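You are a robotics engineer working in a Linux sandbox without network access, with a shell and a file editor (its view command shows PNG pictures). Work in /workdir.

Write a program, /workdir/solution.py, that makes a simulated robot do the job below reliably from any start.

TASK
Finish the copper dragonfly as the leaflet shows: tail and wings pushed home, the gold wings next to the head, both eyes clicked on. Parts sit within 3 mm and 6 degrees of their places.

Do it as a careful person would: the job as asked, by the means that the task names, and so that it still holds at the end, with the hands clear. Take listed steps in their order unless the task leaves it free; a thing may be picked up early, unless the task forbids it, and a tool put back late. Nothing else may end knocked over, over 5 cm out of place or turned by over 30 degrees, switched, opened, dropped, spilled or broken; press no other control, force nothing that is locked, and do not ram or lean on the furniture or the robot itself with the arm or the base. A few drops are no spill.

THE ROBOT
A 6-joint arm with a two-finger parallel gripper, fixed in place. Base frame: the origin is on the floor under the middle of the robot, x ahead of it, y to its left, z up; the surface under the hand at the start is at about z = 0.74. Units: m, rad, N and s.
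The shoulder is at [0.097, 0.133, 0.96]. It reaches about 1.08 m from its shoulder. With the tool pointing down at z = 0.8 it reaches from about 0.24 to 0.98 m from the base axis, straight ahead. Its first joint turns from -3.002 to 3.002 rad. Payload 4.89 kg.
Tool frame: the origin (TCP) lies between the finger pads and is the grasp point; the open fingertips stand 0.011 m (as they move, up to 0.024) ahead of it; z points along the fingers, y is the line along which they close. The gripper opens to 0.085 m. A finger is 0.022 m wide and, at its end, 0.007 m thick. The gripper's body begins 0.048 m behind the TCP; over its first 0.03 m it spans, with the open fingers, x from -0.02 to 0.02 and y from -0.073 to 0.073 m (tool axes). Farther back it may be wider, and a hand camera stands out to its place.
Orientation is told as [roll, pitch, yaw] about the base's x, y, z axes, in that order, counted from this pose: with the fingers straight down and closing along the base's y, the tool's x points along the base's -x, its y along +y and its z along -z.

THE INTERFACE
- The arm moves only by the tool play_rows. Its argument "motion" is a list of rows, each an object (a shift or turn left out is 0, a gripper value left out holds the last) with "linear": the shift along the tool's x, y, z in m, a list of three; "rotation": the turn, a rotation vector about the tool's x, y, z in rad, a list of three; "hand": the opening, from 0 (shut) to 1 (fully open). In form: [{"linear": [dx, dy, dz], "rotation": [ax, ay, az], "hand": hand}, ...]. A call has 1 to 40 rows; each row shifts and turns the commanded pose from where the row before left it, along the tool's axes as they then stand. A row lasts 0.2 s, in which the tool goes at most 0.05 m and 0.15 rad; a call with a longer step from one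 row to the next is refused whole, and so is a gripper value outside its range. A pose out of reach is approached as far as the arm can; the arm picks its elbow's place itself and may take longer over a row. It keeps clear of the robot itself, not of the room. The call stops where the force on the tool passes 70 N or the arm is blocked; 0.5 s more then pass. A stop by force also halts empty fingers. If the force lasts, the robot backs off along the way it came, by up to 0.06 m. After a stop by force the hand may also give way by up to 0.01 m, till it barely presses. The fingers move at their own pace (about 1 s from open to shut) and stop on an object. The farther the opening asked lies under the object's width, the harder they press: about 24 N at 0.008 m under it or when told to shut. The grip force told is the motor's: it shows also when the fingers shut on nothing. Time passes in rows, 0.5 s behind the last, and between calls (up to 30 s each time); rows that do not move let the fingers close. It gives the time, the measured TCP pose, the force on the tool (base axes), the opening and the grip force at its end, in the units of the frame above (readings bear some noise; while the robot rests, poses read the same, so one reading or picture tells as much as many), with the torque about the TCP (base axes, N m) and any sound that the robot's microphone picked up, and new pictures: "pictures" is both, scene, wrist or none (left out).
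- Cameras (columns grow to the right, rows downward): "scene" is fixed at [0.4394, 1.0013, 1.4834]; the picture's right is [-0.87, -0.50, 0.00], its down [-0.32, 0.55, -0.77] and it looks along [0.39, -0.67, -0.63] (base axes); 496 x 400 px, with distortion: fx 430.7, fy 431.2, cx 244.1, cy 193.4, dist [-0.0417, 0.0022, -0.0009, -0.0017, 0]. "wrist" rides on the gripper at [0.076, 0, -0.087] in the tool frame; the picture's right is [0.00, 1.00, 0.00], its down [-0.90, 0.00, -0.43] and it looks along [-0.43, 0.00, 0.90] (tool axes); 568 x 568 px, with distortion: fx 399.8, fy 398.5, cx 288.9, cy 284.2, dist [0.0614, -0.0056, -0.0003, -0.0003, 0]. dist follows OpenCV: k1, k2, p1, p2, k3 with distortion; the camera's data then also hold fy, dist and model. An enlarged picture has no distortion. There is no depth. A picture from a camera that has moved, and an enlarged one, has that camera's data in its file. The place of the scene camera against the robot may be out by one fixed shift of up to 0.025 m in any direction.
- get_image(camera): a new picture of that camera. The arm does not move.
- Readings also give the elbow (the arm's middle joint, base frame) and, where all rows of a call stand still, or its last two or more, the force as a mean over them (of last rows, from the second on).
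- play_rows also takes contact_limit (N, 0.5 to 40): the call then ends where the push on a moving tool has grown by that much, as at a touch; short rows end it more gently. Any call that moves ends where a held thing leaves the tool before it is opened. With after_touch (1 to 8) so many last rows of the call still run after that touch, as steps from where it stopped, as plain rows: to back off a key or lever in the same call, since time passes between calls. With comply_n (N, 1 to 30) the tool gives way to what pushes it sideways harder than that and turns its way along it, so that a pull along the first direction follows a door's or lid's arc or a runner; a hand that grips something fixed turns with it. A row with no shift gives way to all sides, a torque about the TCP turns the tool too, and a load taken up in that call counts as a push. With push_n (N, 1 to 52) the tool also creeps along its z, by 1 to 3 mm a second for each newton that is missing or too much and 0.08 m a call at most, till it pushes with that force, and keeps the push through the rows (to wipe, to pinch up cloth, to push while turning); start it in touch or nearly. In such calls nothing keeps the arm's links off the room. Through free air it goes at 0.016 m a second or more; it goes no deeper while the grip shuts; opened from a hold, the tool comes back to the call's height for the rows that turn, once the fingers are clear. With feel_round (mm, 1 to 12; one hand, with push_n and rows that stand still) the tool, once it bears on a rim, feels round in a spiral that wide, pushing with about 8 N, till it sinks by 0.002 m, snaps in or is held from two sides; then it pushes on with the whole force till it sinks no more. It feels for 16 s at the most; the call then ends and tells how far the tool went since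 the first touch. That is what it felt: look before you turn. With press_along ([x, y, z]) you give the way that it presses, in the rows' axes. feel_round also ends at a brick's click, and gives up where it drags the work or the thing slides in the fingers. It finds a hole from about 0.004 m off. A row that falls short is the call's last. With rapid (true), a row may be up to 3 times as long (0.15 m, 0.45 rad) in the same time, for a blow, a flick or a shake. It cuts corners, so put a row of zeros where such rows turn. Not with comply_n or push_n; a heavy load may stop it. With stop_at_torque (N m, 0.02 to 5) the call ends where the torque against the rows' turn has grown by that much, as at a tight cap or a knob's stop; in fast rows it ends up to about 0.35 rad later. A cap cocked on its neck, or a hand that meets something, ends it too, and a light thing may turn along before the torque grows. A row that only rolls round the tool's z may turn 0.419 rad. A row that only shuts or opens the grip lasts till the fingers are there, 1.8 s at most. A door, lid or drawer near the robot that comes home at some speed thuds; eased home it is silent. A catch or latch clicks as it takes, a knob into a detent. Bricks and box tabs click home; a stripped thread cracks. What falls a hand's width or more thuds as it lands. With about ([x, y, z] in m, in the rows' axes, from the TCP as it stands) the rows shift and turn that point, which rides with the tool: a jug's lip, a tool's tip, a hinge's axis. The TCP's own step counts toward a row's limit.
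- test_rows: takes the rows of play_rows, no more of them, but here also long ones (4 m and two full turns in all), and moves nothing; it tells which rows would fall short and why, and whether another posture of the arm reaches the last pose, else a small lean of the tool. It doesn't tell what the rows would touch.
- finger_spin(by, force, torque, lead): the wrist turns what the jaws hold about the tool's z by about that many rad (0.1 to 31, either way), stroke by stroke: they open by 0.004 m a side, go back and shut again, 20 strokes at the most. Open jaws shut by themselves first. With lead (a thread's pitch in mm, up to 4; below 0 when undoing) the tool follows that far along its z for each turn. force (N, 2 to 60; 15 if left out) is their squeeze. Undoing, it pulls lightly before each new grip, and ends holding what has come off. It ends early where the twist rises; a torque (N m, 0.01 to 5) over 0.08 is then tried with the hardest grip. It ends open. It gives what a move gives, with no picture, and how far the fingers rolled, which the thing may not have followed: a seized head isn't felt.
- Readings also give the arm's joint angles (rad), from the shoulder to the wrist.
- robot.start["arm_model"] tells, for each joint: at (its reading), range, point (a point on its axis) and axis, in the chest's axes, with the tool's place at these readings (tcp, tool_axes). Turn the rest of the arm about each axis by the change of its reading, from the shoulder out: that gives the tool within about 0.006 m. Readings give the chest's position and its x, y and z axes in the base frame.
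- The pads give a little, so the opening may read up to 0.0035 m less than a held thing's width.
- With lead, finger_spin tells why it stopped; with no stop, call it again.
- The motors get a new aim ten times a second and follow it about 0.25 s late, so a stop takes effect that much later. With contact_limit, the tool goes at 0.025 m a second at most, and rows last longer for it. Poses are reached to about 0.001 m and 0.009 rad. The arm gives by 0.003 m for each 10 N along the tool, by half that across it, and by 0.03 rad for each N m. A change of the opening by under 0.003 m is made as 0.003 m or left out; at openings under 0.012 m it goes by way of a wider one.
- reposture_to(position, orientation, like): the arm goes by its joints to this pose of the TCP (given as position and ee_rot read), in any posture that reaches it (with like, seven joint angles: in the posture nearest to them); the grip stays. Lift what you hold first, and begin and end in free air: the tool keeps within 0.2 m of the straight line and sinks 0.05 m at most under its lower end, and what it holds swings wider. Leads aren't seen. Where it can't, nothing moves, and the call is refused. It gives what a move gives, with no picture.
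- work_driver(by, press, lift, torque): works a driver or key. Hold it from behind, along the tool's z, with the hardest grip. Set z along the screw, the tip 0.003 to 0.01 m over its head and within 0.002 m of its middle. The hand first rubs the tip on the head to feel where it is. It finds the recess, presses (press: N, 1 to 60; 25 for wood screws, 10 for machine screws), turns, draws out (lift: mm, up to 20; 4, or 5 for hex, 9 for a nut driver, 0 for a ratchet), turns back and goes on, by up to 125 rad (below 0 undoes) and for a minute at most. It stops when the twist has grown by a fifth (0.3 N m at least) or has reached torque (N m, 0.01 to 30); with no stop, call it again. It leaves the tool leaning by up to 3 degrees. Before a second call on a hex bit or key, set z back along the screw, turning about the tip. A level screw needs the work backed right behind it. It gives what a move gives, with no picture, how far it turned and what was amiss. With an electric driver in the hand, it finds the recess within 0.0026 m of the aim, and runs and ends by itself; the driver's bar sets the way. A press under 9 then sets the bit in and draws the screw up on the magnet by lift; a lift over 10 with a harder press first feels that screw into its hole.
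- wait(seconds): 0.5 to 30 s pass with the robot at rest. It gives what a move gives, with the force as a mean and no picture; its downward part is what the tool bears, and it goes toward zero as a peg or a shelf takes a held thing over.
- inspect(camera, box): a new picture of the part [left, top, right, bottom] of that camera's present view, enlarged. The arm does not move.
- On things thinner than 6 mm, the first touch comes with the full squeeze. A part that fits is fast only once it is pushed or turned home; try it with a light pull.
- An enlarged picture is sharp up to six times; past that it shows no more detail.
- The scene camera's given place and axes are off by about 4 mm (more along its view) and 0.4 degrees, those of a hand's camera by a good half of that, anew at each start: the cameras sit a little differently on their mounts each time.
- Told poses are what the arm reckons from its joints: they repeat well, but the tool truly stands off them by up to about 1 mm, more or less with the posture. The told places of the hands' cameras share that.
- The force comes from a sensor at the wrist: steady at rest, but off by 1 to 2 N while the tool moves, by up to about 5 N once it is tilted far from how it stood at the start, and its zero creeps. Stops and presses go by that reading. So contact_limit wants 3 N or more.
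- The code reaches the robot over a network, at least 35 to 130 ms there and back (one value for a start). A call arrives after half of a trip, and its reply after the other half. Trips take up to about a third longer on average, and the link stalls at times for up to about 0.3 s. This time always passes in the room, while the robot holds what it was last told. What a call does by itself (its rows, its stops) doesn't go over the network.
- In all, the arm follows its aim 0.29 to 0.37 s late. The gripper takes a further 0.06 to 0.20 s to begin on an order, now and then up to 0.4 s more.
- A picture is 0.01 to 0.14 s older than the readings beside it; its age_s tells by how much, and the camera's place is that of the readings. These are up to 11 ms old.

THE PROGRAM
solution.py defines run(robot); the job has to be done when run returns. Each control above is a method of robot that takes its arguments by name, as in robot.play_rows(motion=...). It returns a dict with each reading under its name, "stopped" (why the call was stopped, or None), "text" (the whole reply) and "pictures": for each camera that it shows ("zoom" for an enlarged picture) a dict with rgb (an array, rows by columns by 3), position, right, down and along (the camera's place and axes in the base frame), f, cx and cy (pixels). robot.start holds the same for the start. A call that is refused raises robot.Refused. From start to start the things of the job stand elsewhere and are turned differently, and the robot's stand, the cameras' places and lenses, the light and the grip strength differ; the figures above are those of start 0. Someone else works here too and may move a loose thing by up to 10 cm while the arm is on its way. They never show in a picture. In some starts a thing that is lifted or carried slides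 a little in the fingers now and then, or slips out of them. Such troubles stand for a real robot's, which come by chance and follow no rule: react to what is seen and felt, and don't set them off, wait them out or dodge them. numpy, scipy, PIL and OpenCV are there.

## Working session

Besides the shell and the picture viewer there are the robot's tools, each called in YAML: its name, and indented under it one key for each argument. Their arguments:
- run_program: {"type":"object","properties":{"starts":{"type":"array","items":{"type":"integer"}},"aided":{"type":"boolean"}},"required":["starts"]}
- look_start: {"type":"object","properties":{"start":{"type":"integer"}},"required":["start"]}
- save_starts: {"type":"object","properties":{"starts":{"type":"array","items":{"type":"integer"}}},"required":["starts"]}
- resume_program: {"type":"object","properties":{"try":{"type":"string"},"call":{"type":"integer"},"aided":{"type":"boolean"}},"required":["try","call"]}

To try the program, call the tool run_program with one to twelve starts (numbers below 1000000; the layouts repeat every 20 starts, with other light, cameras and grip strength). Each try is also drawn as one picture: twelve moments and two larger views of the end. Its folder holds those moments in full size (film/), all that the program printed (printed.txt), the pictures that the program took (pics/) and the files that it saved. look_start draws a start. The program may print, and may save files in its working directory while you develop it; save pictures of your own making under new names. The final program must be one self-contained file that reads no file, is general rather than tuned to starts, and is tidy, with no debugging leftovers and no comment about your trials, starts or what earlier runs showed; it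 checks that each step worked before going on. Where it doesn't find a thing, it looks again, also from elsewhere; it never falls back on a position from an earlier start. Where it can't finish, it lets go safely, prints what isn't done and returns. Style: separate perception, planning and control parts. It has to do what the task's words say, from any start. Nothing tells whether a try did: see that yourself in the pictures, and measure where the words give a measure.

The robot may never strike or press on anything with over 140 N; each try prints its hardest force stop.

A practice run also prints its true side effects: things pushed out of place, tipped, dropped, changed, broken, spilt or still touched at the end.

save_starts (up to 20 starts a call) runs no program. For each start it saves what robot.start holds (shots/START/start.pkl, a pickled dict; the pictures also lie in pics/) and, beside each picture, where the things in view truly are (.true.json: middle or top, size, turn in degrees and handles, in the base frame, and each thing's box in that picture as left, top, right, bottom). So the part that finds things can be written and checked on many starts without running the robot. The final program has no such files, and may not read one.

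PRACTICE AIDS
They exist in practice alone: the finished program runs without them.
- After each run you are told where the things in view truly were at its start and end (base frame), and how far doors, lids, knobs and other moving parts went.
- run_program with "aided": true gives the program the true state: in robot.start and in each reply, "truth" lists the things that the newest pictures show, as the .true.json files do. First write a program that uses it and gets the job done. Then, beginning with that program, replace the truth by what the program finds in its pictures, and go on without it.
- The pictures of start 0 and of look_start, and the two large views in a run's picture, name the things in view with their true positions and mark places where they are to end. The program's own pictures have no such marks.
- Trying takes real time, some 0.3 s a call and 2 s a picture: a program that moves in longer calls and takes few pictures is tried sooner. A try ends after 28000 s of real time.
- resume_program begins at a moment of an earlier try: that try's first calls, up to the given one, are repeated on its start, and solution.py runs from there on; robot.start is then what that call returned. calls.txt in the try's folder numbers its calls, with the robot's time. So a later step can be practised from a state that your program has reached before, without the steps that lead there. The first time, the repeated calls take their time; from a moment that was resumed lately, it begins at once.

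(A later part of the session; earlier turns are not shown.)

```bash
cd /workdir && cat src/30_fit.py src/40_survey.py
```

```text
# ======================================================================================
# Perception
# ======================================================================================

ARM_ERROR = 0.15 * MM  # the weight given to the told poses when views from several places are joined


def camera_pose(picture):
    axes = np.c_[picture["right"], picture["down"], picture["along"]]
    return frame(picture["position"], Rotation.from_matrix(axes).as_matrix())


def disc(radius):
    return cv2.getStructuringElement(cv2.MORPH_ELLIPSE, (2 * radius + 1,) * 2)


class View:
    """A wrist picture as a pinhole camera gives it; `hand` lists the shapes that stand in it."""

    def __init__(self, picture, mount_error, hand):
        self.f, self.centre = picture["f"], np.array([picture["cx"], picture["cy"]])
        self.rgb = np.ascontiguousarray(picture["rgb"], np.uint8)
        self.size = np.array(self.rgb.shape[1::-1])
        self.border = 6
        if picture.get("dist") is not None:
            ideal = np.array([[self.f, 0, self.centre[0]], [0, self.f, self.centre[1]], [0, 0, 1]])
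            lens = ideal.copy()
            lens[1, 1] = picture["fy"]
            maps = cv2.initUndistortRectifyMap(lens, np.array(picture["dist"], float), None, ideal,
                                               tuple(map(int, self.size)), cv2.CV_32FC1)
            self.rgb = cv2.remap(self.rgb, *maps, cv2.INTER_LINEAR, borderMode=cv2.BORDER_REPLICATE)
            self.border = 16
        self.smooth = cv2.GaussianBlur(self.rgb.astype(np.float32), (0, 0), 0.9)
        self.camera, self.hand = camera_pose(picture) @ mount_error, hand

    def pinhole(self, points):
        return points[..., :2] / np.maximum(points[..., 2:], 1e-3) * self.f + self.centre

    def project(self, points):
        return self.pinhole(apply(inv(self.camera), points))

    def rays(self, pixels):
        flat = (np.asarray(pixels, float) - self.centre) / self.f
        return np.concatenate([flat, np.ones_like(flat[..., :1])], -1) @ self.camera[:3, :3].T

    def on_level(self, pixels, height):
        """Where the pixels' rays meet a level plane."""
        rays = self.rays(pixels)
        return self.camera[:3, 3] + rays * (height - self.camera[2, 3]) / np.minimum(rays[..., 2:], -1e-3)

    def shows(self, points):
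        """Which points lie in the picture and are not behind the hand."""
        pixels = self.project(points)
        inside = ((pixels > self.border) & (pixels < self.size - 1 - self.border)).all(1)
        return inside & ~screened(self.hand, self.camera[:3, 3], points, 0.7 * MM)

    def covered(self, things, margin):
        """A mask of the pixels that the things take up, grown by a margin in pixels."""
        mask = np.zeros(self.rgb.shape[:2], np.uint8)
        for shape, pose in things:
            for solid in shape.solids:
                pixels = np.clip(self.project(apply(pose, solid)), -9000, 9000)
                cv2.fillConvexPoly(mask, cv2.convexHull(pixels.astype(np.int32)), 1)
        return cv2.dilate(mask, disc(margin)) > 0

    def pixel_size(self, point):
        return max(apply(inv(self.camera), point)[2], 0.03) / self.f

    def outline(self, shape, pose, screens=(), spacing=5):
        """The shape's visible edge points (in its own frame), their pixels and their normals."""
        eye = self.camera[:3, 3]
        step = spacing * self.pixel_size(pose[:3, 3])
        points, tangents = shape.outline(apply(inv(pose), eye), step)
        placed = apply(pose, points)
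        seen = self.shows(placed) & ~screened(screens, eye, placed)
        pixels = self.project(placed[seen])
        along = unit(self.project(apply(pose, (points + 0.1 * MM * tangents)[seen])) - pixels)
        return points[seen], pixels, along[:, ::-1] * (-1, 1)

    def edges_near(self, pixels, normals, reach, keep=4):
        """Offsets along the normals of the strongest sharp edges; soft shading does not count."""
        steps = np.arange(-reach - 5, reach + 6)
        across = pixels[:, None] + steps[:, None] * normals[:, None]
        profile = 0
        for slide in range(-2, 3):
            at = (across + slide * normals[:, None, ::-1] * (-1, 1)).astype(np.float32)
            profile = profile + cv2.remap(self.smooth, at, None, cv2.INTER_LINEAR, borderMode=cv2.BORDER_REPLICATE) / 5
        slope = (profile[:, 2:] - profile[:, :-2]) / 2
        here, around = slope[:, 3:-3], (slope[:, :-6] + slope[:, 6:]) / 2
        steep = np.linalg.norm(here, axis=2)
        sharp = np.minimum(((here - around) * here).sum(2) / (steep + 1e-6), steep)[:, 1:-1]
        before, peak, after = steep[:, :-2], steep[:, 1:-1], steep[:, 2:]
        is_edge = ((peak >= before) & (peak > after) & (sharp > 1.2) & (sharp > 0.4 * peak)
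                   & (sharp > 0.15 * sharp.max(1, keepdims=True)))
        offsets = steps[5:-5] + 0.5 * (before - after) / np.minimum(before - 2 * peak + after, -1e-6)
        best = np.argsort(-sharp * is_edge, axis=1)[:, :keep]
        return np.take_along_axis(np.where(is_edge, offsets, 1e3), best, 1)


@dataclass
class Fit:
    pose: np.ndarray
    score: float  # the share of the visible outline that lies on edges in the pictures


SURE, FOUND, LIKELY = 0.75, 0.66, 0.55  # scores; a thing is found anew at a higher one than it is tracked


def best_of(fits):
    return max(fits, key=lambda fit: fit.score)


def align(shape, views, place, unknowns, reach, screens=()):
    """Moves a shape's outline onto the edges in the views.

    place(x) gives the shape's pose as each view sees it; x is scaled to its prior's spread.
    Returns x and the share of the outline that met an edge.
    """
    x, score = np.zeros(unknowns), 0.0
    first = np.clip(reach / views[0].pixel_size(place(x)[0][:3, 3]), 4, 60)
    for span in np.r_[np.geomspace(first, 4, 6), 4].round().astype(int):
        poses = place(x)
        nudged = [place(x + 0.01 * nudge) for nudge in np.eye(unknowns)]
        slopes, offsets = [], []
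        for k, view in enumerate(views):
            points, pixels, normals = view.outline(shape, poses[k], screens)
            if len(points):
                offsets.append(view.edges_near(pixels, normals, span))
                slopes.append(np.stack([((view.project(apply(n[k], points)) - pixels) * normals).sum(1)
                                        for n in nudged], 1) / 0.01)
        if sum(map(len, offsets)) < 12:
            return x, 0.0
        slopes, offsets, step = np.vstack(slopes), np.vstack(offsets), np.zeros(unknowns)
        for limit in np.maximum(span * 0.85 ** np.arange(8), 1.5):
            misses = offsets - (slopes @ step)[:, None]
            miss = misses[np.arange(len(misses)), np.abs(misses).argmin(1)]
            weighted = slopes.T * np.clip(1 - (miss / limit) ** 2, 0, 1) ** 2 / limit ** 2
            step = np.linalg.solve(weighted @ slopes + np.eye(unknowns), weighted @ (miss + slopes @ step) - x)
        x, score = x + step, float(np.mean(np.abs(miss) < 1.3))
    return x, score


def refine(shape, pose, views, spread, reach, axes=np.eye(3), pivot=None, screens=()):
    """The pose near the given one that fits the views.

    spread: how far it may be off along and about the axes, in millimetres and degrees.
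    """
    if pivot is None:
        pivot = apply(pose, shape.middle)
    about, scale = frame(pivot, axes), np.array(spread) * np.repeat([MM, DEG], 3)
    local = inv(about) @ pose

    def place(x):
        first = about @ twist(x[:6] * scale) @ local
        return [first] + [frame(shift * ARM_ERROR) @ first for shift in x[6:].reshape(-1, 3)]

    x, score = align(shape, views, place, 3 + 3 * len(views), reach, screens)
    return Fit(rigid(place(x)[0]), score)


def track(shape, pose, view, spread, screens):
    """A known thing's pose, corrected by a view if enough of the thing shows in it."""
    if len(view.outline(shape, pose, screens)[0]) < 40:
        return Fit(pose, 1.0)
    return refine(shape, pose, [view], spread, 4 * MM, screens=screens)


def calibrate(pose, views):
    """The body's pose and the error in the camera's mounting, from views from several sides."""
    body_spread = np.r_[[5 * MM] * 3, 0.1 * DEG, 0.1 * DEG, 3 * DEG]
    mount_spread = np.repeat([2 * MM, 0.25 * DEG], 3)

    def unpack(x):
        return pose @ twist(x[:6] * body_spread), twist(x[6:12] * mount_spread), x[12:].reshape(-1, 3) * ARM_ERROR

    def place(x):
        body, error, shifts = unpack(x)
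        return [v.camera @ inv(frame(shift) @ v.camera @ error) @ body for v, shift in zip(views, shifts)]

    x, score = align(BODY, views, place, 12 + 3 * len(views), 8 * MM)
    body, error, _ = unpack(x)
    return Fit(body, score), error


class EdgeMap:
    """A shrunken view's edges, sorted by direction and widened, for matching whole outlines."""

    SHRINK, BINS, PAD = 3, 12, 92

    def __init__(self, view):
        self.view = view
        small = cv2.resize(view.smooth, None, fx=1 / self.SHRINK, fy=1 / self.SHRINK, interpolation=cv2.INTER_AREA)
        small = np.log(small + 20)
        du, dv = (cv2.Sobel(small, cv2.CV_32F, *order) / 8 for order in ((1, 0), (0, 1)))
        uu, vv, uv = (du * du).sum(2), (dv * dv).sum(2), (du * dv).sum(2)
        strength, angle = (uu + vv) / (uu + vv + 0.05 ** 2), np.arctan2(2 * uv, uu - vv) / 2
        self.layers = []
        for k in range(self.BINS):
            layer = (strength * np.cos(angle - k * np.pi / self.BINS) ** 12).astype(np.float32)
            self.layers.append(np.pad(cv2.GaussianBlur(cv2.dilate(layer, np.ones((3, 3))), (0, 0), 1), self.PAD))

    def match(self, shape, pose, reach, screens):
        """How well the outline fits when slid by up to `reach`, and that slide in pixels."""
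        _, pixels, normals = self.view.outline(shape, pose, screens, spacing=10)
        if len(pixels) < 8:
            return 0.0, np.zeros(2)
        span = int(min(reach / self.view.pixel_size(pose[:3, 3]) / self.SHRINK, self.PAD - 2)) + 1
        bins = np.round(np.arctan2(normals[:, 1], normals[:, 0]) / np.pi * self.BINS).astype(int) % self.BINS
        cells = ((pixels + 0.5) / self.SHRINK).astype(int) + self.PAD - span
        votes = sum(self.layers[k][v:v + 2 * span + 1, u:u + 2 * span + 1] for k, (u, v) in zip(bins, cells))
        row, column = np.unravel_index(votes.argmax(), votes.shape)
        return votes.max() / len(pixels), (np.array([column, row]) - span) * self.SHRINK


def propose(shape, view, attitudes, spot, reach, screens=(), count=4):
    """The likeliest poses near a spot, from attitudes (a height and a turn each) slid on the level."""
    edges, found = EdgeMap(view), []
    pixel = view.project(spot)
    for attitude in attitudes:
        centre = apply(attitude, shape.middle)
        guess = frame(view.on_level(pixel, centre[2]) - centre) @ attitude
        score, slide = edges.match(shape, guess, reach, screens)
        found.append(Fit(frame(view.on_level(pixel + slide, centre[2]) - centre) @ attitude, score))
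    return sorted(found, key=lambda fit: -fit.score)[:count]


def colour_masks(view, table_colour):
    """Sorts the pixels by their colour as compared with the table's."""
    tone = np.log((view.smooth + 8) / (table_colour + 8)).astype(np.float32)
    red, yellow, light = tone[..., 0] - tone[..., 1], tone[..., 1] - tone[..., 2], tone.mean(2)
    grey = (np.abs(red) < 0.11) & (yellow > -0.15) & (yellow < 0.2)
    blank = cv2.morphologyEx(light, cv2.MORPH_CLOSE, disc(3))
    printed = cv2.dilate((grey & (blank - light > 0.08) & (blank > 0.4)).astype(np.uint8), disc(32)) > 0
    paper = cv2.morphologyEx((grey & (light > 0.28) & printed).astype(np.uint8), cv2.MORPH_CLOSE, disc(8)) > 0
    return {"gold": (red > 0.2) & (yellow > 0.55),
            "green": (red < -0.18) & (yellow > 0),
            "copper": (red > 0.29) & (yellow > 0.1) & (yellow < 0.55) & (yellow < 1.3 * red),
            "blue": (yellow < -0.22) & (red < -0.15),
            "wood": (red > 0.09) & (red < 0.29) & (yellow > 0.18) & (yellow < 0.55) & (light > 0),
            "stone": grey & (light > 0.17),
            "paper": paper,
            "table": (red > -0.15) & (red < 0.08) & (yellow > -0.17) & (yellow < 0.1) & (light < 0.35)}


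def lattice(xs, ys, z):
    return np.array([(x, y, z) for x in xs for y in ys]) * MM


def rim(half_x, half_y, z):
    steps = np.linspace(-0.8, 0.8, 5)
    return np.vstack([lattice((-half_x, half_x), steps * half_y, z), lattice(steps * half_x, (-half_y, half_y), z)])


class Survey:
    """Wide views of the table, and where in them the things roughly are."""

    CELL = 5 * MM
    GRID = np.stack(np.meshgrid(np.arange(0.2, 1.45, CELL), np.arange(-0.7, 1.1, CELL), [0], indexing="ij"), -1)[:, :, 0]

    # A pattern's rows: a colour, points on one level that should (or should not) show it, and a weight.
    LEAFLET = [*(("paper", lattice([z / 2], np.linspace(-200, 200, 11), z), 0.2) for z in (10, 40, 100, 170)),
               *(("paper", lattice([z / 2], (-260, -225, 225, 260), z), -0.1) for z in (10, 40, 100)),
               ("table", lattice((-12, -30), np.linspace(-200, 200, 9), 0), 0.15),
               ("paper", lattice((-12, -30), np.linspace(-200, 200, 9), 0), -0.25),
               ("table", lattice([5], np.linspace(-200, 200, 11), 10), -0.3)]
    BOARD = [("wood", lattice((-76, -40, 0, 40, 76), (-110, -45, 45, 110), 18), 1),
             ("wood", rim(97, 130, 18), -0.7)]
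    BODY = [("stone", rim(50, 65, 44), 0.5), ("stone", rim(82, 97, 44), -0.4),
            ("copper", lattice((-16, -8, 0, 8, 16), (-5, 5), 145), 0.5)]

    def __init__(self, views, table, table_colour=None):
        self.views, self.table = views, table
        if table_colour is None:
            table_colour = np.median(np.vstack([self.middle_band(view) for view in views]), axis=0)
        self.table_colour = table_colour
        self.masks = [colour_masks(view, table_colour) for view in views]
        self.open = [~view.covered(view.hand, 6) for view in views]

    @staticmethod
    def middle_band(view):
        rows = len(view.smooth)
        return view.smooth[rows // 4:rows * 4 // 7].reshape(-1, 3)

    def layer(self, colour, height):
        """A map of a level: the share of the views that show the colour at each cell; 0.5 if unseen."""
        hits = seen = 0
        for view, masks, open_ in zip(self.views, self.masks, self.open):
            pixels = view.project(self.GRID + Z * (self.table + height)).astype(np.float32)
            hits = hits + cv2.remap((open_ & masks[colour]).astype(np.float32), pixels, None, cv2.INTER_LINEAR)
            seen = seen + cv2.remap(open_.astype(np.float32), pixels, None, cv2.INTER_LINEAR)
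        return (hits + 0.01) / (seen + 0.02)

    def match(self, pattern, count, turned_by=90):
        """The places on the table, well apart, where the pattern fits best."""
        rows, columns = self.GRID.shape[:2]
        pad, yaws = 60, np.arange(-turned_by, turned_by, 2) * DEG
        votes = np.zeros((len(yaws), rows, columns), np.float32)
        for colour, points, weight in pattern:
            layer = np.pad(self.layer(colour, points[0, 2]), pad) * (weight / len(points))
            for vote, yaw in zip(votes, yaws):
                for i, j, _ in np.round(apply(turn(Z * yaw), points) / self.CELL).astype(int) + pad:
                    vote += layer[i:i + rows, j:j + columns]
        found = []
        for _ in range(count):
            k, i, j = np.unravel_index(votes.argmax(), votes.shape)
            found.append(Fit(frame(self.GRID[i, j] + Z * self.table) @ turn(Z * yaws[k]), float(votes[k, i, j])))
            votes[:, np.linalg.norm(self.GRID - self.GRID[i, j], axis=2) < 0.16] = -1
        return found

    def fixtures(self, pattern, shape, count, turned_by=90):
        """The poses of big things that stand flat on the table, fitted to their colour's border."""
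        views = [copy.copy(view) for view in self.views]
        for view, masks in zip(views, self.masks):
            view.smooth = cv2.GaussianBlur(np.dstack([masks[pattern[0][0]]] * 3) * np.float32(255), (0, 0), 1.2)
        return [refine(shape, fit.pose, views, (6, 6, 0.1, 0.01, 0.01, 3), 15 * MM).pose
                for fit in self.match(pattern, count, turned_by) if fit.score > 0.35]

    def leaflets(self):
        """The leaflet, which faces the robot's side of the table."""
        return [(LEAFLET_BULK, pose) for pose in self.fixtures(self.LEAFLET, SHEET, 1, turned_by=50)]

    def boards(self, before):
        """The boards. The gold wing on one tells where its posts are; else they are as before."""
        gold, found = self.GRID[self.layer("gold", RACK_HEIGHT) > 0.55], []
        for pose in self.fixtures(self.BOARD, BOARD, 2):
            blade = apply(inv(pose), gold)[:, :2]
            blade = blade[(np.abs(blade) < BOARD.corners.max(0)[:2]).all(1)]
            if before:
                bulk, old = min(before, key=lambda board: distance(board[1], pose))
                flipped = old[:3, 0] @ pose[:3, 0] < 0
            elif len(blade) > 30:
                x, y = np.median(blade, axis=0)
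                bulk, flipped = board_bulk(-1 if x * y > 0 else 1), y > 0
            else:
                bulk, flipped = BOARD, False
            found.append((bulk, pose @ turn(Z * np.pi * flipped)))
        return found

    def bodies(self):
        return [frame(Z * BODY_HEIGHT) @ fit.pose for fit in self.match(self.BODY, 2)]

    def spots(self, colour, height, known, hub):
        """The patches of a colour that the known things don't explain: big, bright and near the hub first."""
        found = []
        for view, masks, open_ in zip(self.views, self.masks, self.open):
            mask = (masks[colour] & open_ & ~view.covered(known, 4)).astype(np.uint8)
            mask = cv2.morphologyEx(cv2.morphologyEx(mask, cv2.MORPH_OPEN, disc(1)), cv2.MORPH_CLOSE, disc(3))
            count, labels, stats, middles = cv2.connectedComponentsWithStats(mask)
            for label in range(1, count):
                spot, pixels = view.on_level(middles[label], self.table + height), stats[label, cv2.CC_STAT_AREA]
                if pixels >= 12 and 0.3 < np.hypot(*spot[:2]) < 1.2:
                    light = np.log((view.smooth[labels == label] + 8) / (self.table_colour + 8)).mean()
                    width = np.sqrt(pixels) * view.pixel_size(spot)
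                    found.append((np.linalg.norm(spot - hub) / 0.4 - 4 * min(light + 0.2, 0) - np.log(width), spot))
        return [spot for _, spot in sorted(found, key=lambda patch: patch[0])]

    def cloud(self, kind, spot, known):
        """The biggest lump of points near the spot that the views show in the part's colour only."""
        steps = np.arange(-0.04 - kind.size * 0.7, 0.04 + kind.size * 0.7, 2 * MM)
        points = np.stack(np.meshgrid(spot[0] + steps, spot[1] + steps, self.table + np.arange(0, 0.2, 2 * MM)), -1)
        hits = misses = 0
        for view, masks, open_ in zip(self.views, self.masks, self.open):
            pixels = view.project(points.reshape(-1, points.shape[2], 3)).astype(np.float32)
            free = open_ & ~view.covered(known, 3)
            colour = cv2.morphologyEx(masks[kind.colour].astype(np.uint8), cv2.MORPH_CLOSE, disc(5))
            verdict = cv2.remap(free * (colour + 1), pixels, None, cv2.INTER_NEAREST).reshape(points.shape[:3])
            hits, misses = hits + (verdict == 2), misses + (verdict == 1)
        lumps, count = ndimage.label((hits > 1) & (misses == 0), np.ones((3, 3, 3)))
        weights = np.bincount(lumps.ravel(), 4.0 ** hits.ravel())
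        return points[lumps == (weights[1:].argmax() + 1 if count else -1)]

    def confirms(self, part):
        """Whether some view shows the part's colour all over the place where it is thought to be."""
        for view, masks, open_ in zip(self.views, self.masks, self.open):
            place = view.covered([(part.kind.shape, part.pose)], 0)
            if view.shows(part.middle[None])[0] and (masks[part.kind.colour] & open_)[place].mean() > 0.55:
                return True
        return False

    def clearings(self, radius):
        """Points with bare table all round them."""
        bare = cv2.morphologyEx((self.layer("table", 0) > 0.55).astype(np.uint8), cv2.MORPH_CLOSE, disc(1))
        inner = cv2.erode(bare, disc(int(radius / self.CELL)), borderValue=0) > 0
        return self.GRID[::4, ::4][inner[::4, ::4]] + Z * self.table
```

```bash
cd /workdir && cat src/45_scene.py src/50_plan.py
```

```text
class Scene:
    """What is known about the things on the table."""

    def __init__(self):
        self.table = TABLE_HEIGHT
        self.body = None     # its pose
        self.fitted = {}     # for each step begun, the pose of its part in the body's frame
        self.loose = []      # the parts that lie about
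        self.boards, self.leaflets = [], []
        self.clearings = np.zeros((0, 3))

    def pose_of(self, step):
        """Where the step's part is, or will be."""
        return self.body @ self.fitted[step] if step in self.fitted else self.seat_of(step)

    def seat_of(self, step):
        return (self.pose_of(step.on) if step.on else self.body) @ step.seat

    def standing_off(self, step, pose):
        """How far a part at this pose is from home, along the seat's axis."""
        return apply(inv(self.seat_of(step)), pose[:3, 3]) @ step.kind.axis

    def engaged(self, step, pose):
        """Whether a part at this pose is in line with the step's seat and at least half way home."""
        aside = np.cross(apply(inv(self.seat_of(step)) @ pose, step.kind.lead), step.kind.axis)
        return -3 * MM < self.standing_off(step, pose) < step.kind.depth / 2 and np.linalg.norm(aside) < 3 * MM

    def fitted_to(self, body, without=None):
        """The exact shapes of the fitted parts, if the body had this pose."""
        return [(step.kind.shape, body @ pose) for step, pose in self.fitted.items() if step is not without]

    def dragonfly(self, without=None):
        return [(shape, self.body) for shape in (BODY, REED, STONE)] + self.fitted_to(self.body, without)

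    def coloured(self):
        """The known things that might be taken for a missing part."""
        return ([(BODY, self.body), (REED, self.body)] + self.fitted_to(self.body) + self.leaflets
                + [(part.kind.bulk, part.pose) for part in self.loose])

    def obstacles(self, without=None):
        things = self.boards + self.leaflets + ([] if self.body is None else [(BODY_BULK, self.body)])
        things += [(step.kind.bulk, self.pose_of(step)) for step in self.fitted if step is not without]
        return things + [(part.kind.bulk, part.pose) for part in self.loose if part is not without]

    def levels(self, spot, margin):
        """The heights of the surfaces that a thing near the spot may lie on."""
        slabs = [(BOARD, pose, BOARD_HEIGHT) for _, pose in self.boards] + [(STONE, self.body, STONE_HEIGHT)]
        beyond = [(np.abs(apply(inv(pose), spot)) - shape.corners.max(0))[:2].max() for shape, pose, _ in slabs]
        heights = {height for (_, _, height), gap in zip(slabs, beyond) if gap < margin}
        return [self.table + height for height in (heights | {0} if min(beyond) > -margin else heights)]

    def attitudes(self, kind, spot):
        """The ways a part may be lying near the spot, in every turn about the vertical."""
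        lying = [frame(Z * level) @ rest for level in self.levels(spot, 0.03) for rest in kind.rests]
        if kind.racked:
            lying.append(frame(Z * (self.table + RACK_HEIGHT)))
        return [turn(Z * yaw * DEG) @ pose for pose in lying for yaw in range(0, 360, 4 if kind.racked else 12)]

    def enter(self, part):
        """Notes a part that was found, on a seat or loose; false if it is known already."""
        if any(np.linalg.norm(part.middle - apply(pose, shape.middle)) < 0.01 for shape, pose in
               self.fitted_to(self.body) + [(other.kind.shape, other.pose) for other in self.loose]
               if shape is part.kind.shape):
            return False
        for step in STEPS:
            if step.kind is part.kind and self.engaged(step, part.pose):
                self.fitted[step] = inv(self.body) @ self.seat_of(step)
                return True
        self.loose.append(part)
        return True

    def settled(self, kind, pose):
        """A small part's pose, set right onto the surface if it all but rests there."""
        middle = apply(pose, kind.shape.middle)
        for level, rest, symmetry in itertools.product(self.levels(middle, 0.01), kind.rests, kind.symmetries):
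            up, drop = (pose @ symmetry @ inv(rest))[:3, 2], middle[2] - level - apply(rest, kind.shape.middle)[2]
            if not kind.racked and abs(drop) < 2.5 * MM and np.linalg.norm(up - Z) * kind.size < 5 * MM:
                return frame(middle - Z * drop) @ swing(up, Z) @ frame(-middle) @ pose
        return pose


def tumbled(kind, cloud, count=900):
    """The attitudes in which a part stays best within a cloud of points, whatever it leans on."""
    heights = np.linspace(-1, 1, int(100 + 8e4 * kind.size ** 2))
    azimuths = np.arange(len(heights)) * np.pi * (3 - np.sqrt(5))
    directions = np.c_[np.sqrt(1 - heights[:, None] ** 2) * np.c_[np.cos(azimuths), np.sin(azimuths)], heights]
    points = kind.shape.corners[kind.shape.corners @ kind.axis > -MM]  # tabs and pins are of plain brass
    middle = (points.min(0) + points.max(0)) / 2
    points = points[np.unique(np.floor(points * 9 / kind.size), axis=0, return_index=True)[1]]
    aims = np.array([frame(cloud.mean(0)) @ swing(kind.axis, direction) for direction in directions])
    rolls = np.array([turn(kind.axis * spin * DEG) @ frame(kind.axis * slide - middle)
                      for spin in range(0, 360 // len(kind.symmetries), 20)
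                      for slide in ((-0.02, -0.005, 0.01) if kind.racked else (0,))])
    poses = (aims[:, None] @ rolls).reshape(-1, 4, 4)
    outside = cKDTree(cloud).query(points @ poses[:, :3, :3].swapaxes(1, 2) + poses[:, None, :3, 3],
                                   distance_upper_bound=0.015)[0]
    return poses[np.argsort(np.minimum(outside, 0.015).mean(1))[:count]]


def recognise(kind, views, attitudes, spot, screens):
    """The pose of a part that lies near the spot: from one view first, then fitted to all."""
    flat = [refine(kind.shape, guess.pose, views[:1], (4, 4, 2, 2, 2, 5), 5 * MM, screens=screens)
            for guess in propose(kind.shape, views[0], attitudes, spot, 0.03, screens, count=6)]
    fits = []
    for fit in sorted(flat, key=lambda fit: -fit.score)[:3]:
        middle = apply(fit.pose, kind.shape.middle)
        ray = unit(middle - views[0].camera[:3, 3])
        for shift in (0, 8 * MM, -8 * MM):
            fits.append(refine(kind.shape, frame(ray * shift) @ fit.pose, views, (4, 4, 5, 8, 8, 5), 6 * MM,
                               screens=screens))
            if fits[-1].score > SURE:
                return fits[-1]
    return best_of(fits)


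def fit_in_hand(part, view, tool, screens):
    """The pose of a held part, which may have slid, swung or, if it is round, rolled between the pads."""
    shape, pivot, pose = part.kind.close_up or part.kind.shape, apply(tool, (0, 0, 0.017)), tool @ part.pose

    def attempt(start, spread):
        return refine(shape, start, [view], spread, 3 * MM, tool[:3, :3], pivot, screens)

    best = unmoved = attempt(pose, (2, 1, 2, 0.5, 3, 1))
    rolls = [0] if part.kind.racked else either_way(8)
    changes = itertools.product(either_way(*range(5, 61, 5)), rolls, either_way(4))
    for swung, rolled, slid in sorted(changes, key=np.linalg.norm):
        if best.score > SURE:
            break
        rotvec = (tool[:3, 1] * swung + pose[:3, 2] * rolled) * DEG
        fit = attempt(frame(pivot + tool[:3, 2] * slid * MM) @ turn(rotvec) @ frame(-pivot) @ pose, (2, 1, 2, 2, 3, 2))
        if fit.score > max(best.score, unmoved.score + 0.12):
            best = fit
    if best is not unmoved:
        best = attempt(best.pose, (2, 1, 2, 2, 3, 2))
    return Fit(inv(tool) @ best.pose, best.score)


# ======================================================================================
# Planning
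# ======================================================================================

class Trouble(Exception):
    """A step could not be planned or did not work."""


class Misheld(Trouble):
    """A part sits in the fingers in a way that is of no use."""


class Kinematics:
    """The six-joint arm in its elbow-up posture, with the lengths that the robot reports."""

    def __init__(self, start):
        model = start["arm_model"]
        point, axis = np.array(model["point"]), np.array(model["axis"])
        self.shoulder = point[0] + start["chest position"]
        self.upper = np.linalg.norm(np.cross(point[3] - point[1], axis[1]))
        self.fore = np.linalg.norm(np.cross(point[4] - point[3], axis[1]))
        self.aside = (point[5] - point[0]) @ axis[1]
        self.wrist = abs((point[6] - point[5]) @ axis[5])
        self.hand = (model["tcp"] - point[5]) @ axis[6]
        limits = np.delete(model["range"], 2, axis=0)
        self.low = np.maximum(limits[:, 0] + 0.12, [-9, -9, 0.2, -9, 0.5, -9])
        self.high = np.minimum(limits[:, 1] - 0.12, [9, 9, 9, 9, np.pi - 0.5, 9])

    def joints(self, tool):
        """The joint angles for a pose of the tool, or None if it is out of reach."""
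        z = tool[:3, 2]
        centre = tool[:3, 3] - self.hand * z - self.shoulder
        radius = np.hypot(*centre[:2])
        if radius < 2 * self.aside:
            return None
        pan = heading(centre) - np.arcsin(self.aside / radius)
        out, left = np.array([np.cos(pan), np.sin(pan), 0]), np.array([-np.sin(pan), np.cos(pan), 0])
        pitch = np.arctan2(-z[2], z @ out)
        link = out * np.sin(pitch) + Z * np.cos(pitch)
        ahead, up = (centre - self.wrist * link) @ out, (centre - self.wrist * link)[2]
        cosine = (ahead ** 2 + up ** 2 - self.upper ** 2 - self.fore ** 2) / (2 * self.upper * self.fore)
        if abs(cosine) > 1:
            return None
        elbow = np.arccos(cosine)
        lift = np.arctan2(ahead, up) - np.arctan2(self.fore * np.sin(elbow), self.upper + self.fore * cosine)
        q = np.array([pan, lift, elbow, lift + elbow + np.pi / 2 - pitch, np.arccos(z @ left),
                      np.arctan2(tool[:3, 1] @ link, -tool[:3, 0] @ link)])
        return q if (q > self.low).all() and (q < self.high).all() else None

    def posture(self, q):
        """The tool's pose at these joint angles, and spheres that cover the forearm and wrist."""
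        out, left = np.array([np.cos(q[0]), np.sin(q[0]), 0]), np.array([-np.sin(q[0]), np.cos(q[0]), 0])
        pitch = q[1] + q[2] - q[3] + np.pi / 2
        upper, fore, link, square = (out * np.sin(a) + Z * np.cos(a)
                                     for a in (q[1], q[1] + q[2], pitch, pitch + np.pi / 2))
        elbow = self.shoulder + self.upper * upper
        wrist = elbow + self.fore * fore
        corner = wrist + self.aside * left
        z = square * np.sin(q[4]) + left * np.cos(q[4])
        y = left * np.sin(q[4]) - square * np.cos(q[4])
        tool = frame(corner + self.wrist * link + self.hand * z, np.array([-link, y, z]).T) @ turn(Z * q[5])
        centres = np.vstack([np.linspace(elbow, wrist, 10), np.linspace(wrist - 0.03 * left, corner, 5),
                             np.linspace(corner - 0.03 * link, corner + self.wrist * link, 4)])
        return tool, np.c_[centres, np.full(len(centres), 0.058)]

    def strain(self, tool):
        """Grows from 0 as a pose within reach nears the end of any joint's range."""
        q = self.joints(tool)
        return 4 * np.clip(0.2 - np.minimum(q - self.low, self.high - q), 0, 1).sum()


def straight(start, goal, stride=0.02, sweep=0.13):
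    """Poses along the straight way from start to goal, the start left out."""
    shift, rotvec = goal[:3, 3] - start[:3, 3], rotvec_of(inv(start) @ goal)
    count = int(max(np.linalg.norm(shift) / stride, np.linalg.norm(rotvec) / sweep)) + 1
    return [frame(shift * t) @ start @ turn(rotvec * t) for t in np.arange(1, count + 1) / count]


def backed(tool, length):
    """The pose drawn back along the fingers."""
    return tool @ frame(-Z * length)


class Space:
    """What the arm has to keep clear of, and the ways that lead through it.

    A load is a table of spheres (x, y, z, radius) in the tool's frame: the hand and what it holds.
    """

    SKY = 0.205  # over this height nothing but the leaflet is in the way, wherever things are put

    def __init__(self, kinematics, table, obstacles):
        self.kinematics, self.table, self.obstacles = kinematics, table, obstacles
        solids = [np.array([[0, 0, 1, -table]])]
        solids += [planes @ inv(pose) for shape, pose in obstacles for planes in shape.planes]
        self.planes = np.vstack(solids)
        self.firsts = np.cumsum([0] + [len(planes) for planes in solids[:-1]])

    def including(self, obstacles):
        return Space(self.kinematics, self.table, self.obstacles + obstacles)

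    def room(self, spheres):
        """For each sphere, the gap to the nearest obstacle."""
        heights = spheres[:, :3] @ self.planes[:, :3].T + self.planes[:, 3]
        return np.maximum.reduceat(heights, self.firsts, axis=1).min(1) - spheres[:, 3]

    def clearance(self, tool, load):
        """The least gap around the arm and its load; -1 if the pose is out of reach."""
        q = self.kinematics.joints(tool)
        if q is None:
            return -1.0
        carried = np.c_[apply(tool, load[:, :3]), load[:, 3]]
        return self.room(np.vstack([carried, self.kinematics.posture(q)[1]])).min()

    def altitude(self, tool, load):
        return (apply(tool, load[:, :3])[:, 2] - load[:, 3]).min() - self.table

    def raised(self, tool, rise):
        """The pose lifted, and drawn in toward the shoulder as far as the reach asks."""
        inward = unit((self.kinematics.shoulder - tool[:3, 3]) * (1, 1, 0))
        for draw in np.arange(0, 0.2, 0.01):
            pose = frame(inward * draw + Z * max(rise, 0)) @ tool
            if self.kinematics.joints(pose) is not None:
                return pose
        return None

    def way_up(self, tool, load, altitude, margin=0.012):
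        """A way from a pose up to an altitude on which the clearance widens to the margin."""
        gap = self.clearance(tool, load)
        asides = [np.array([np.cos(a), np.sin(a), 0.25]) for a in np.arange(8) * np.pi / 4]
        detours = [0 * Z, *(-tool[:3, 2] * d for d in (0.05, 0.12)), *(a * d for d in (0.04, 0.09) for a in asides)]
        for detour in detours:
            via = frame(detour) @ tool
            top = self.raised(via, altitude - self.altitude(via, load))
            if top is not None:
                path = [tool] + straight(tool, via, 0.015) + straight(via, top, 0.015)
                if all(self.clearance(pose, load) > min(margin, gap - MM + 0.05 * distance(pose, tool))
                       for pose in path):
                    return path
        return None

    def sweep(self, start, goal):
        """Poses from start to goal with every joint turning evenly, so that none meets its end."""
        a, b = self.kinematics.joints(start), self.kinematics.joints(goal)
        turning = max(np.abs(b - a).max(), abs(b[0] - a[0] - b[5] + a[5]))
        count = int(max(distance(start, goal) / 0.03, turning / 0.11)) + 1
        return [self.kinematics.posture(q)[0] for q in np.linspace(a, b, count + 1)[1:]]

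    def route(self, start, goal, load):
        """The way up from the start, across over everything, and down to the goal."""
        if self.clearance(goal, load) > 0:
            for margin, altitude in itertools.product((0.012, 0.003), self.SKY + np.array([0.01, 0.05, 0.1, 0.18])):
                up, down = (self.way_up(end, load, altitude, margin) for end in (start, goal))
                if up and down:
                    across = self.sweep(up[-1], down[-1])
                    if all(self.altitude(pose, load) > self.SKY and self.clearance(pose, load) > margin
                           for pose in across):
                        return up, across, down[::-1]
        raise Trouble("there is no clear way for the arm")


def facing(mount, azimuth, elevation):
    """The tool's attitude in which the camera sees along this bearing just over the fingers."""
    dip = elevation - 0.2
    along = np.array([np.cos(azimuth) * np.cos(dip), np.sin(azimuth) * np.cos(dip), -np.sin(dip)])
    right = np.array([-np.sin(azimuth), np.cos(azimuth), 0])
    return np.c_[right, np.cross(along, right), along] @ mount[:3, :3].T


def facings(mount, azimuth, elevation):
    """Attitudes round the wished bearing, each with the cost of straying from it."""
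    return [(abs(spin) + 3 * abs(dip), facing(mount, azimuth + spin, elevation + dip))
            for spin in np.arange(-6, 6) * 30 * DEG for dip in (0, -0.2, -0.4, -0.6, 0.2) if elevation + dip > 0.25]


def choose_viewpoint(space, load, mount, attitudes, marks, away, screens, in_hand, earlier):
    """The free pose, in one of the attitudes, that best shows the marks from a side unlike the earlier views'."""
    target, options = marks.mean(0), []
    bearings = [(0, (0, -0.2, 1)), (0.2, (0, -0.38, 1)), (0.3, (0.38, -0.33, 1)), (0.3, (-0.38, -0.33, 1))]
    for (cost, axes), (extra, bearing), back in itertools.product(attitudes, bearings, (0, 0.04, 0.08, 0.15)):
        sight = axes @ apply(mount, unit(bearing) * (away + back))
        options.append((cost + extra + 8 * back, frame(target - sight, axes)))
    best, best_cost = None, np.inf
    for cost, tool in sorted(options, key=lambda option: option[0]):
        if cost > best_cost:
            break
        cost += 15 * max(Space.SKY - space.altitude(tool, load), 0)
        if cost < best_cost and space.clearance(tool, load) > 0.02:
            things = screens + [(shape, tool @ pose) for shape, pose in in_hand]
            eye = (tool @ mount)[:3, 3]
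            cost += 12 * screened(things, eye, marks).mean() + space.kinematics.strain(tool)
            for view in earlier:
                cost += 10 * max(0.5 - np.linalg.norm(unit(eye - target) - unit(view.camera[:3, 3] - target)), 0)
            if cost < best_cost:
                best, best_cost = tool, cost
    if best is None:
        raise Trouble("there is no free place to look from")
    return best
```

```bash
cd /workdir && cat src/60_moves.py src/70_arm.py
```

```text
HOVER = 35 * MM     # how far behind its grasp the open hand waits
LIFT = 30 * MM      # how far a part is raised straight up from where it lies
RUN_UP = 16 * MM    # how far from its seat a part is lined up with it
REGRASP = 3.0       # the cost of setting a part down on its way


@dataclass
class Hold:
    """A way to have the hand on a part in a certain place."""
    grasp: Grasp
    pose: np.ndarray  # the part's, with the symmetry that suits the grasp
    opening: float
    leave: np.ndarray  # the shift with which the part is taken from there, or brought there in reverse
    cost: float

    @property
    def tool(self):
        return self.pose @ self.grasp.tool


def find_holds(space, kind, pose, leave, grasp_list):
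    """For each grasp that can be had on a part at this pose, the best hold."""
    holds, with_part = {}, space.including([(kind.bulk, pose)])
    for grasp in grasp_list:
        options = []
        for symmetry in kind.symmetries:
            tool = pose @ symmetry @ grasp.tool
            tilt = np.arccos(np.clip(-tool[2, 2], -1, 1))
            if tilt > 1.6 or any(space.kinematics.joints(p) is None for p in (tool, frame(leave) @ tool)):
                continue
            for play, narrow in ((12 * MM, 0), (7 * MM, 0.5)):
                hand = hand_spheres(grasp.width + play)
                gap = space.clearance(backed(tool, 6 * MM), hand)
                if gap > 1.5 * MM and space.clearance(tool, hand) > 0:
                    cost = (grasp.cost + 2 * min(grasp.lean ** 2, 1) + tilt ** 2 + narrow
                            + 2.5 * max(1 - gap / (6 * MM), 0) + space.kinematics.strain(tool))
                    options.append(Hold(grasp, pose @ symmetry, grasp.width + play, leave, cost))
                if abs(gap) > 5 * MM:
                    break
        for hold in sorted(options, key=lambda hold: hold.cost)[:4]:
            hand = hand_spheres(hold.opening)
            if (all(with_part.clearance(p, hand) > 0 for p in straight(hold.tool, backed(hold.tool, HOVER), 0.01))
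                    and all(space.clearance(p, hand) > 0 for p in straight(hold.tool, frame(leave) @ hold.tool, 0.01))
                    and all(space.way_up(p, hand, Space.SKY, 0.006)
                            for p in (backed(hold.tool, HOVER), frame(leave) @ hold.tool))):
                holds[grasp] = hold
                break
    return holds


def seat_holds(space, kind, seat, grasp_list):
    """Holds for pushing a part home; a push wants a firm grasp that leans little."""
    holds = find_holds(space, kind, seat, seat[:3, :3] @ kind.axis * (kind.depth + RUN_UP), grasp_list)
    return {grasp: replace(hold, cost=hold.cost + grasp.cost ** 2 + 5 * min(grasp.lean ** 2, 1))
            for grasp, hold in holds.items()}


def cheapest(holds, onward):
    """The least sum of a hold's cost and the cost of going on with its grasp, and that grasp."""
    return min(((hold.cost + onward[grasp].cost, grasp) for grasp, hold in holds.items() if grasp in onward),
               key=lambda pair: pair[0], default=(np.inf, None))


@dataclass
class Move:
    """Taking a part up, to be set down again at `stopover` or else brought to its seat."""
    part: Part
    pick: Hold
    stopover: Hold
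    cost: float


class Planner:
    """Chooses how each part gets from where it lies to its seat."""

    def __init__(self, kinematics, scene):
        self.kinematics, self.scene = kinematics, scene
        self.failures = Counter()  # how often each grasp has gone amiss

    def space(self, without=None, before=None):
        """The space as it is, or as it will be once the steps before the given one are done."""
        scene = self.scene
        coming = [step for step in STEPS[:STEPS.index(before)] if step not in scene.fitted] if before else []
        return Space(self.kinematics, scene.table,
                     scene.obstacles(without) + [(step.kind.bulk, scene.pose_of(step)) for step in coming])

    def free_spots(self, part=None, count=3):
        """Roomy places on the table, near the body and well away from the table's near edge."""
        scene = self.scene
        nearest = min(apply(pose, shape.corners)[:, 0].min() for shape, pose in scene.boards + [(STONE, scene.body)])
        spots = scene.clearings[scene.clearings[:, 0] > nearest + 0.05]
        space = Space(self.kinematics, 0, self.space(part, STEPS[-1]).obstacles)
        room = np.min([space.room(np.c_[spots + Z * height, np.zeros(len(spots))]) for height in (0.02, 0.16)], axis=0)
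        radius = np.linalg.norm((spots - self.kinematics.shoulder)[:, :2], axis=1)
        cost = (20 * np.maximum(0.13 - room, 0) + 8 * np.maximum(np.abs(radius - 0.6) - 0.08, 0)
                + np.linalg.norm(spots - scene.body[:3, 3], axis=1))
        chosen = []
        for index in np.argsort(cost):
            if room[index] > 0.05 and all(np.linalg.norm(spots[index] - other) > 0.09 for other in chosen):
                chosen.append(spots[index])
        return chosen[:count]

    def stopovers(self, part, step, picks, seats):
        """For each grasp, where best to set the part down, costed with the rest of its way."""
        kind, space = part.kind, self.space(part, step)
        attitudes = [yaw @ kind.rests[0] for yaw in spins_about(Z, 1 if kind.snaps else 8)]
        if part.pose[2, :3] @ kind.rests[0][2, :3] < 0.95:
            attitudes += [yaw @ berth for yaw in spins_about(Z, 8) for berth in kind.berths]
        onward = {}
        for spot in self.free_spots(part):
            places = [find_holds(space, kind, frame(spot) @ attitude, Z * LIFT, kind.grasps) for attitude in attitudes]
            for following in (seats, onward):
                for holds, (rest_of_way, _) in zip(places, [cheapest(holds, following) for holds in places]):
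                    for grasp, hold in holds.items():
                        cost = hold.cost + REGRASP + rest_of_way
                        if cost < (onward[grasp].cost - 0.3 if grasp in onward else np.inf):
                            onward[grasp] = replace(hold, cost=cost)
            if onward.keys() & picks.keys():
                break
        return onward

    def picks(self, space, part):
        """The holds for taking a part up; those that have failed before cost more."""
        kind = part.kind
        holds = find_holds(space, kind, part.pose, Z * LIFT, kind.grasps)
        for lift in (LIFT, LIFT / 4):
            if all(self.failures[grasp] for grasp in holds):
                holds = find_holds(space, kind, part.pose, Z * lift, [*kind.grasps, *kind.makeshifts]) | holds
        return {grasp: replace(hold, cost=hold.cost + self.failures[grasp]) for grasp, hold in holds.items()}

    def move(self, part, step, early=False):
        """The first leg of the part's cheapest way to the step's seat.

        With `early`, a leg to a stopover is made now, and all else when it is the step's turn.
        """
        kind, later = part.kind, self.space(part, step)
        seats, picks = seat_holds(later, kind, self.scene.seat_of(step), kind.grasps), self.picks(later, part)
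        cost, grasp = cheapest(picks, seats)
        best = Move(part, picks.get(grasp), None, cost)
        if not seats or cost <= REGRASP + min(hold.cost for hold in seats.values()):
            return best
        if early:
            picks = self.picks(self.space(part), part)
        stopovers = self.stopovers(part, step, picks, seats) if picks else {}
        cost, grasp = cheapest(picks, stopovers)
        if cost < best.cost:
            return Move(part, picks[grasp], stopovers[grasp], cost)
        if picks and not best.pick:
            pick = min(picks.values(), key=lambda hold: hold.cost)
            return Move(part, pick, self.resting_hold(kind, pick.grasp), 10 * REGRASP)
        return best

    def moves(self, kind, early=False):
        """The moves for the open steps of one kind, with like parts shared out at the least cost."""
        steps = [step for step in STEPS if step.kind is kind and step not in self.scene.fitted]
        parts = [part for part in self.scene.loose if part.kind is kind]
        table = {(part, step): self.move(part, step, early) for part in parts for step in steps}
        return min(([table[pair] for pair in zip(order, steps)] for order in itertools.permutations(parts)),
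                   key=lambda moves: sum(min(move.cost, 99) for move in moves))

    def resting_hold(self, kind, grasp):
        """How to lay down a part, however it sits in the hand; at worst it topples as it is let go."""
        space, spots = self.space(), self.free_spots()
        hanging = resting(kind.shape, rotvec_of(turn(Y * np.pi) @ inv(grasp.tool)) / DEG)
        for drop, rest, spot in itertools.product(np.array([0, 5, 12, 24]) * MM, kind.rests + [hanging], spots):
            holds = [hold for yaw in spins_about(Z, 8) for hold in
                     find_holds(space, kind, frame(spot + Z * drop) @ yaw @ rest, Z * LIFT, [grasp]).values()
                     if hold.tool[2, 2] < -0.7]
            if holds:
                return min(holds, key=lambda hold: hold.cost)
        raise Trouble(f"there is nowhere to lay the {kind.name} down")


# ======================================================================================
# Control
# ======================================================================================

class Arm:
    """The robot's calls, in terms of poses in the base frame."""

    TOOL_DOWN = np.diag([-1.0, 1.0, -1.0])

    def __init__(self, robot):
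        self.robot = robot
        self.held = None  # the part in the hand, its pose in the tool's frame
        self.heard = ""
        self.read(robot.start)
        self.aim = self.tool
        self.lens = robot.start["pictures"]["wrist"]
        self.told_mount = inv(self.tool) @ camera_pose(self.lens)
        self.mount_error = np.eye(4)

    @property
    def mount(self):
        return self.told_mount @ self.mount_error

    @property
    def load(self):
        hand = hand_spheres(round(self.gap, 3))
        if self.held is None:
            return hand
        skin = apply(self.held.pose, self.held.kind.skin)
        return np.vstack([hand, np.c_[skin, np.zeros(len(skin))]])

    @property
    def in_hand(self):
        """The shapes that ride in front of the camera, with their poses in the tool's frame."""
        return [(finger_shape(self.gap), np.eye(4))] + ([(self.held.kind.shape, self.held.pose)] if self.held else [])

    def read(self, reply):
        axes = Rotation.from_euler("xyz", reply["ee_rot"]).as_matrix() @ self.TOOL_DOWN
        self.tool = frame(reply["position"], axes)
        self.force, self.gap = np.array(reply["wrist_force"]), reply["finger_gap"]
        self.heard += "".join(line for line in reply.get("text", "").splitlines() if line.startswith("heard"))
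        return reply

    def play(self, rows, poses, **options):
        """Plays rows that lead through the poses, keeping track of the pose that the robot aims at."""
        gap = self.gap
        stopped = self.read(self.robot.play_rows(motion=rows, **options))["stopped"] or ""
        self.aim = poses[-1]
        if "row's line" in stopped:
            line = [pose for a, b in zip(poses, poses[1:]) for pose in straight(a, b, 0.3 * MM, 0.003)]
            self.aim = min(line, key=lambda pose: np.linalg.norm((pose - self.tool) * (0.03, 0.03, 0.03, 1)))
        elif stopped:
            self.aim = self.tool
        if self.held and ("left the tool" in stopped or self.gap < min(3 * MM, gap - 3 * MM)):
            name, self.held = self.held.kind.name, None
            raise Trouble(f"the {name} slipped out of the fingers")
        return bool(stopped)

    def follow(self, path, **options):
        """Takes the tool through the poses; true if the robot stopped on the way."""
        poses, rows = [self.aim], []
        for goal in path:
            for pose in straight(poses[-1], goal, 0.048, 0.145):
                step = inv(poses[-1]) @ pose
                row = np.r_[step[:3, 3], rotvec_of(step)].round(4)  # the robot takes no finer rows
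                if np.abs(row).max() > 1.5e-4:
                    rows.append({"linear": row[:3].tolist(), "rotation": row[3:].tolist()})
                    poses.append(rigid(poses[-1] @ twist(row)))
        return any(self.play(rows[k:k + 40], poses[k:k + 41], **options) for k in range(0, len(rows), 40))

    def travel(self, path, **options):
        """Follows a path through free air."""
        stopped, miss = self.follow(path, **options), distance(self.aim, self.tool)
        if not stopped and (miss > 2 * MM or np.linalg.norm(rotvec_of(inv(self.aim) @ self.tool)) > 0.015):
            self.aim = self.tool
        if stopped or miss > 0.01:
            raise Trouble("a move was cut short")

    def go(self, space, goal):
        """Goes over everything to the goal, feeling its way down."""
        up, across, down = space.route(self.aim, goal, self.load)
        high = sum(space.altitude(pose, self.load) > Space.SKY for pose in down)
        self.travel(up + across + down[:high])
        self.travel(down[high:], contact_limit=6)

    def slide(self, goal, stride=0.015, **options):
        return self.follow(straight(self.aim, goal, stride), **options)

    def settle(self, goal, point):
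        """In free air, goes to the goal and nudges the given point of the tool right onto its place."""
        self.travel(straight(self.aim, goal, 0.005), contact_limit=6)
        for _ in range(3):
            miss = apply(goal, point) - apply(self.tool, point)
            if np.linalg.norm(miss) < 0.5 * MM:
                break
            self.follow([frame(0.7 * miss) @ self.aim])

    def grip(self, gap):
        self.play([{"hand": float(np.clip(gap / FULL_GAP, 0, 1))}], [self.aim] * 2)

    def release(self, opening):
        self.held = None
        self.grip(opening)

    def view(self, picture):
        return View(picture, self.mount_error, [(shape, self.tool @ pose) for shape, pose in self.in_hand])

    def look(self):
        return self.view(self.robot.get_image(camera="wrist")["pictures"]["wrist"])

    def look_at(self, points, margin):
        """An enlarged view of the points and a margin around them."""
        seen = apply(inv(self.tool @ self.mount), np.atleast_2d(points))
        depth = np.maximum(seen[:, 2:], 0.03)
        pixels = seen[:, :2] / depth * self.lens["f"] + (self.lens["cx"], self.lens["cy"])
        width = min(self.lens["rgb"].shape[:2])
        pad = margin / depth * self.lens["f"]
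        low, high = np.clip([(pixels - pad).min(0), (pixels + pad).max(0)], 0, width)
        side = int(np.clip((high - low).max(), width / 6, width))
        left, top = map(int, np.clip((low + high - side) / 2, 0, width - side))
        reply = self.robot.inspect(camera="wrist", box=[left, top, left + side, top + side])
        return self.view(reply["pictures"]["zoom"])
```

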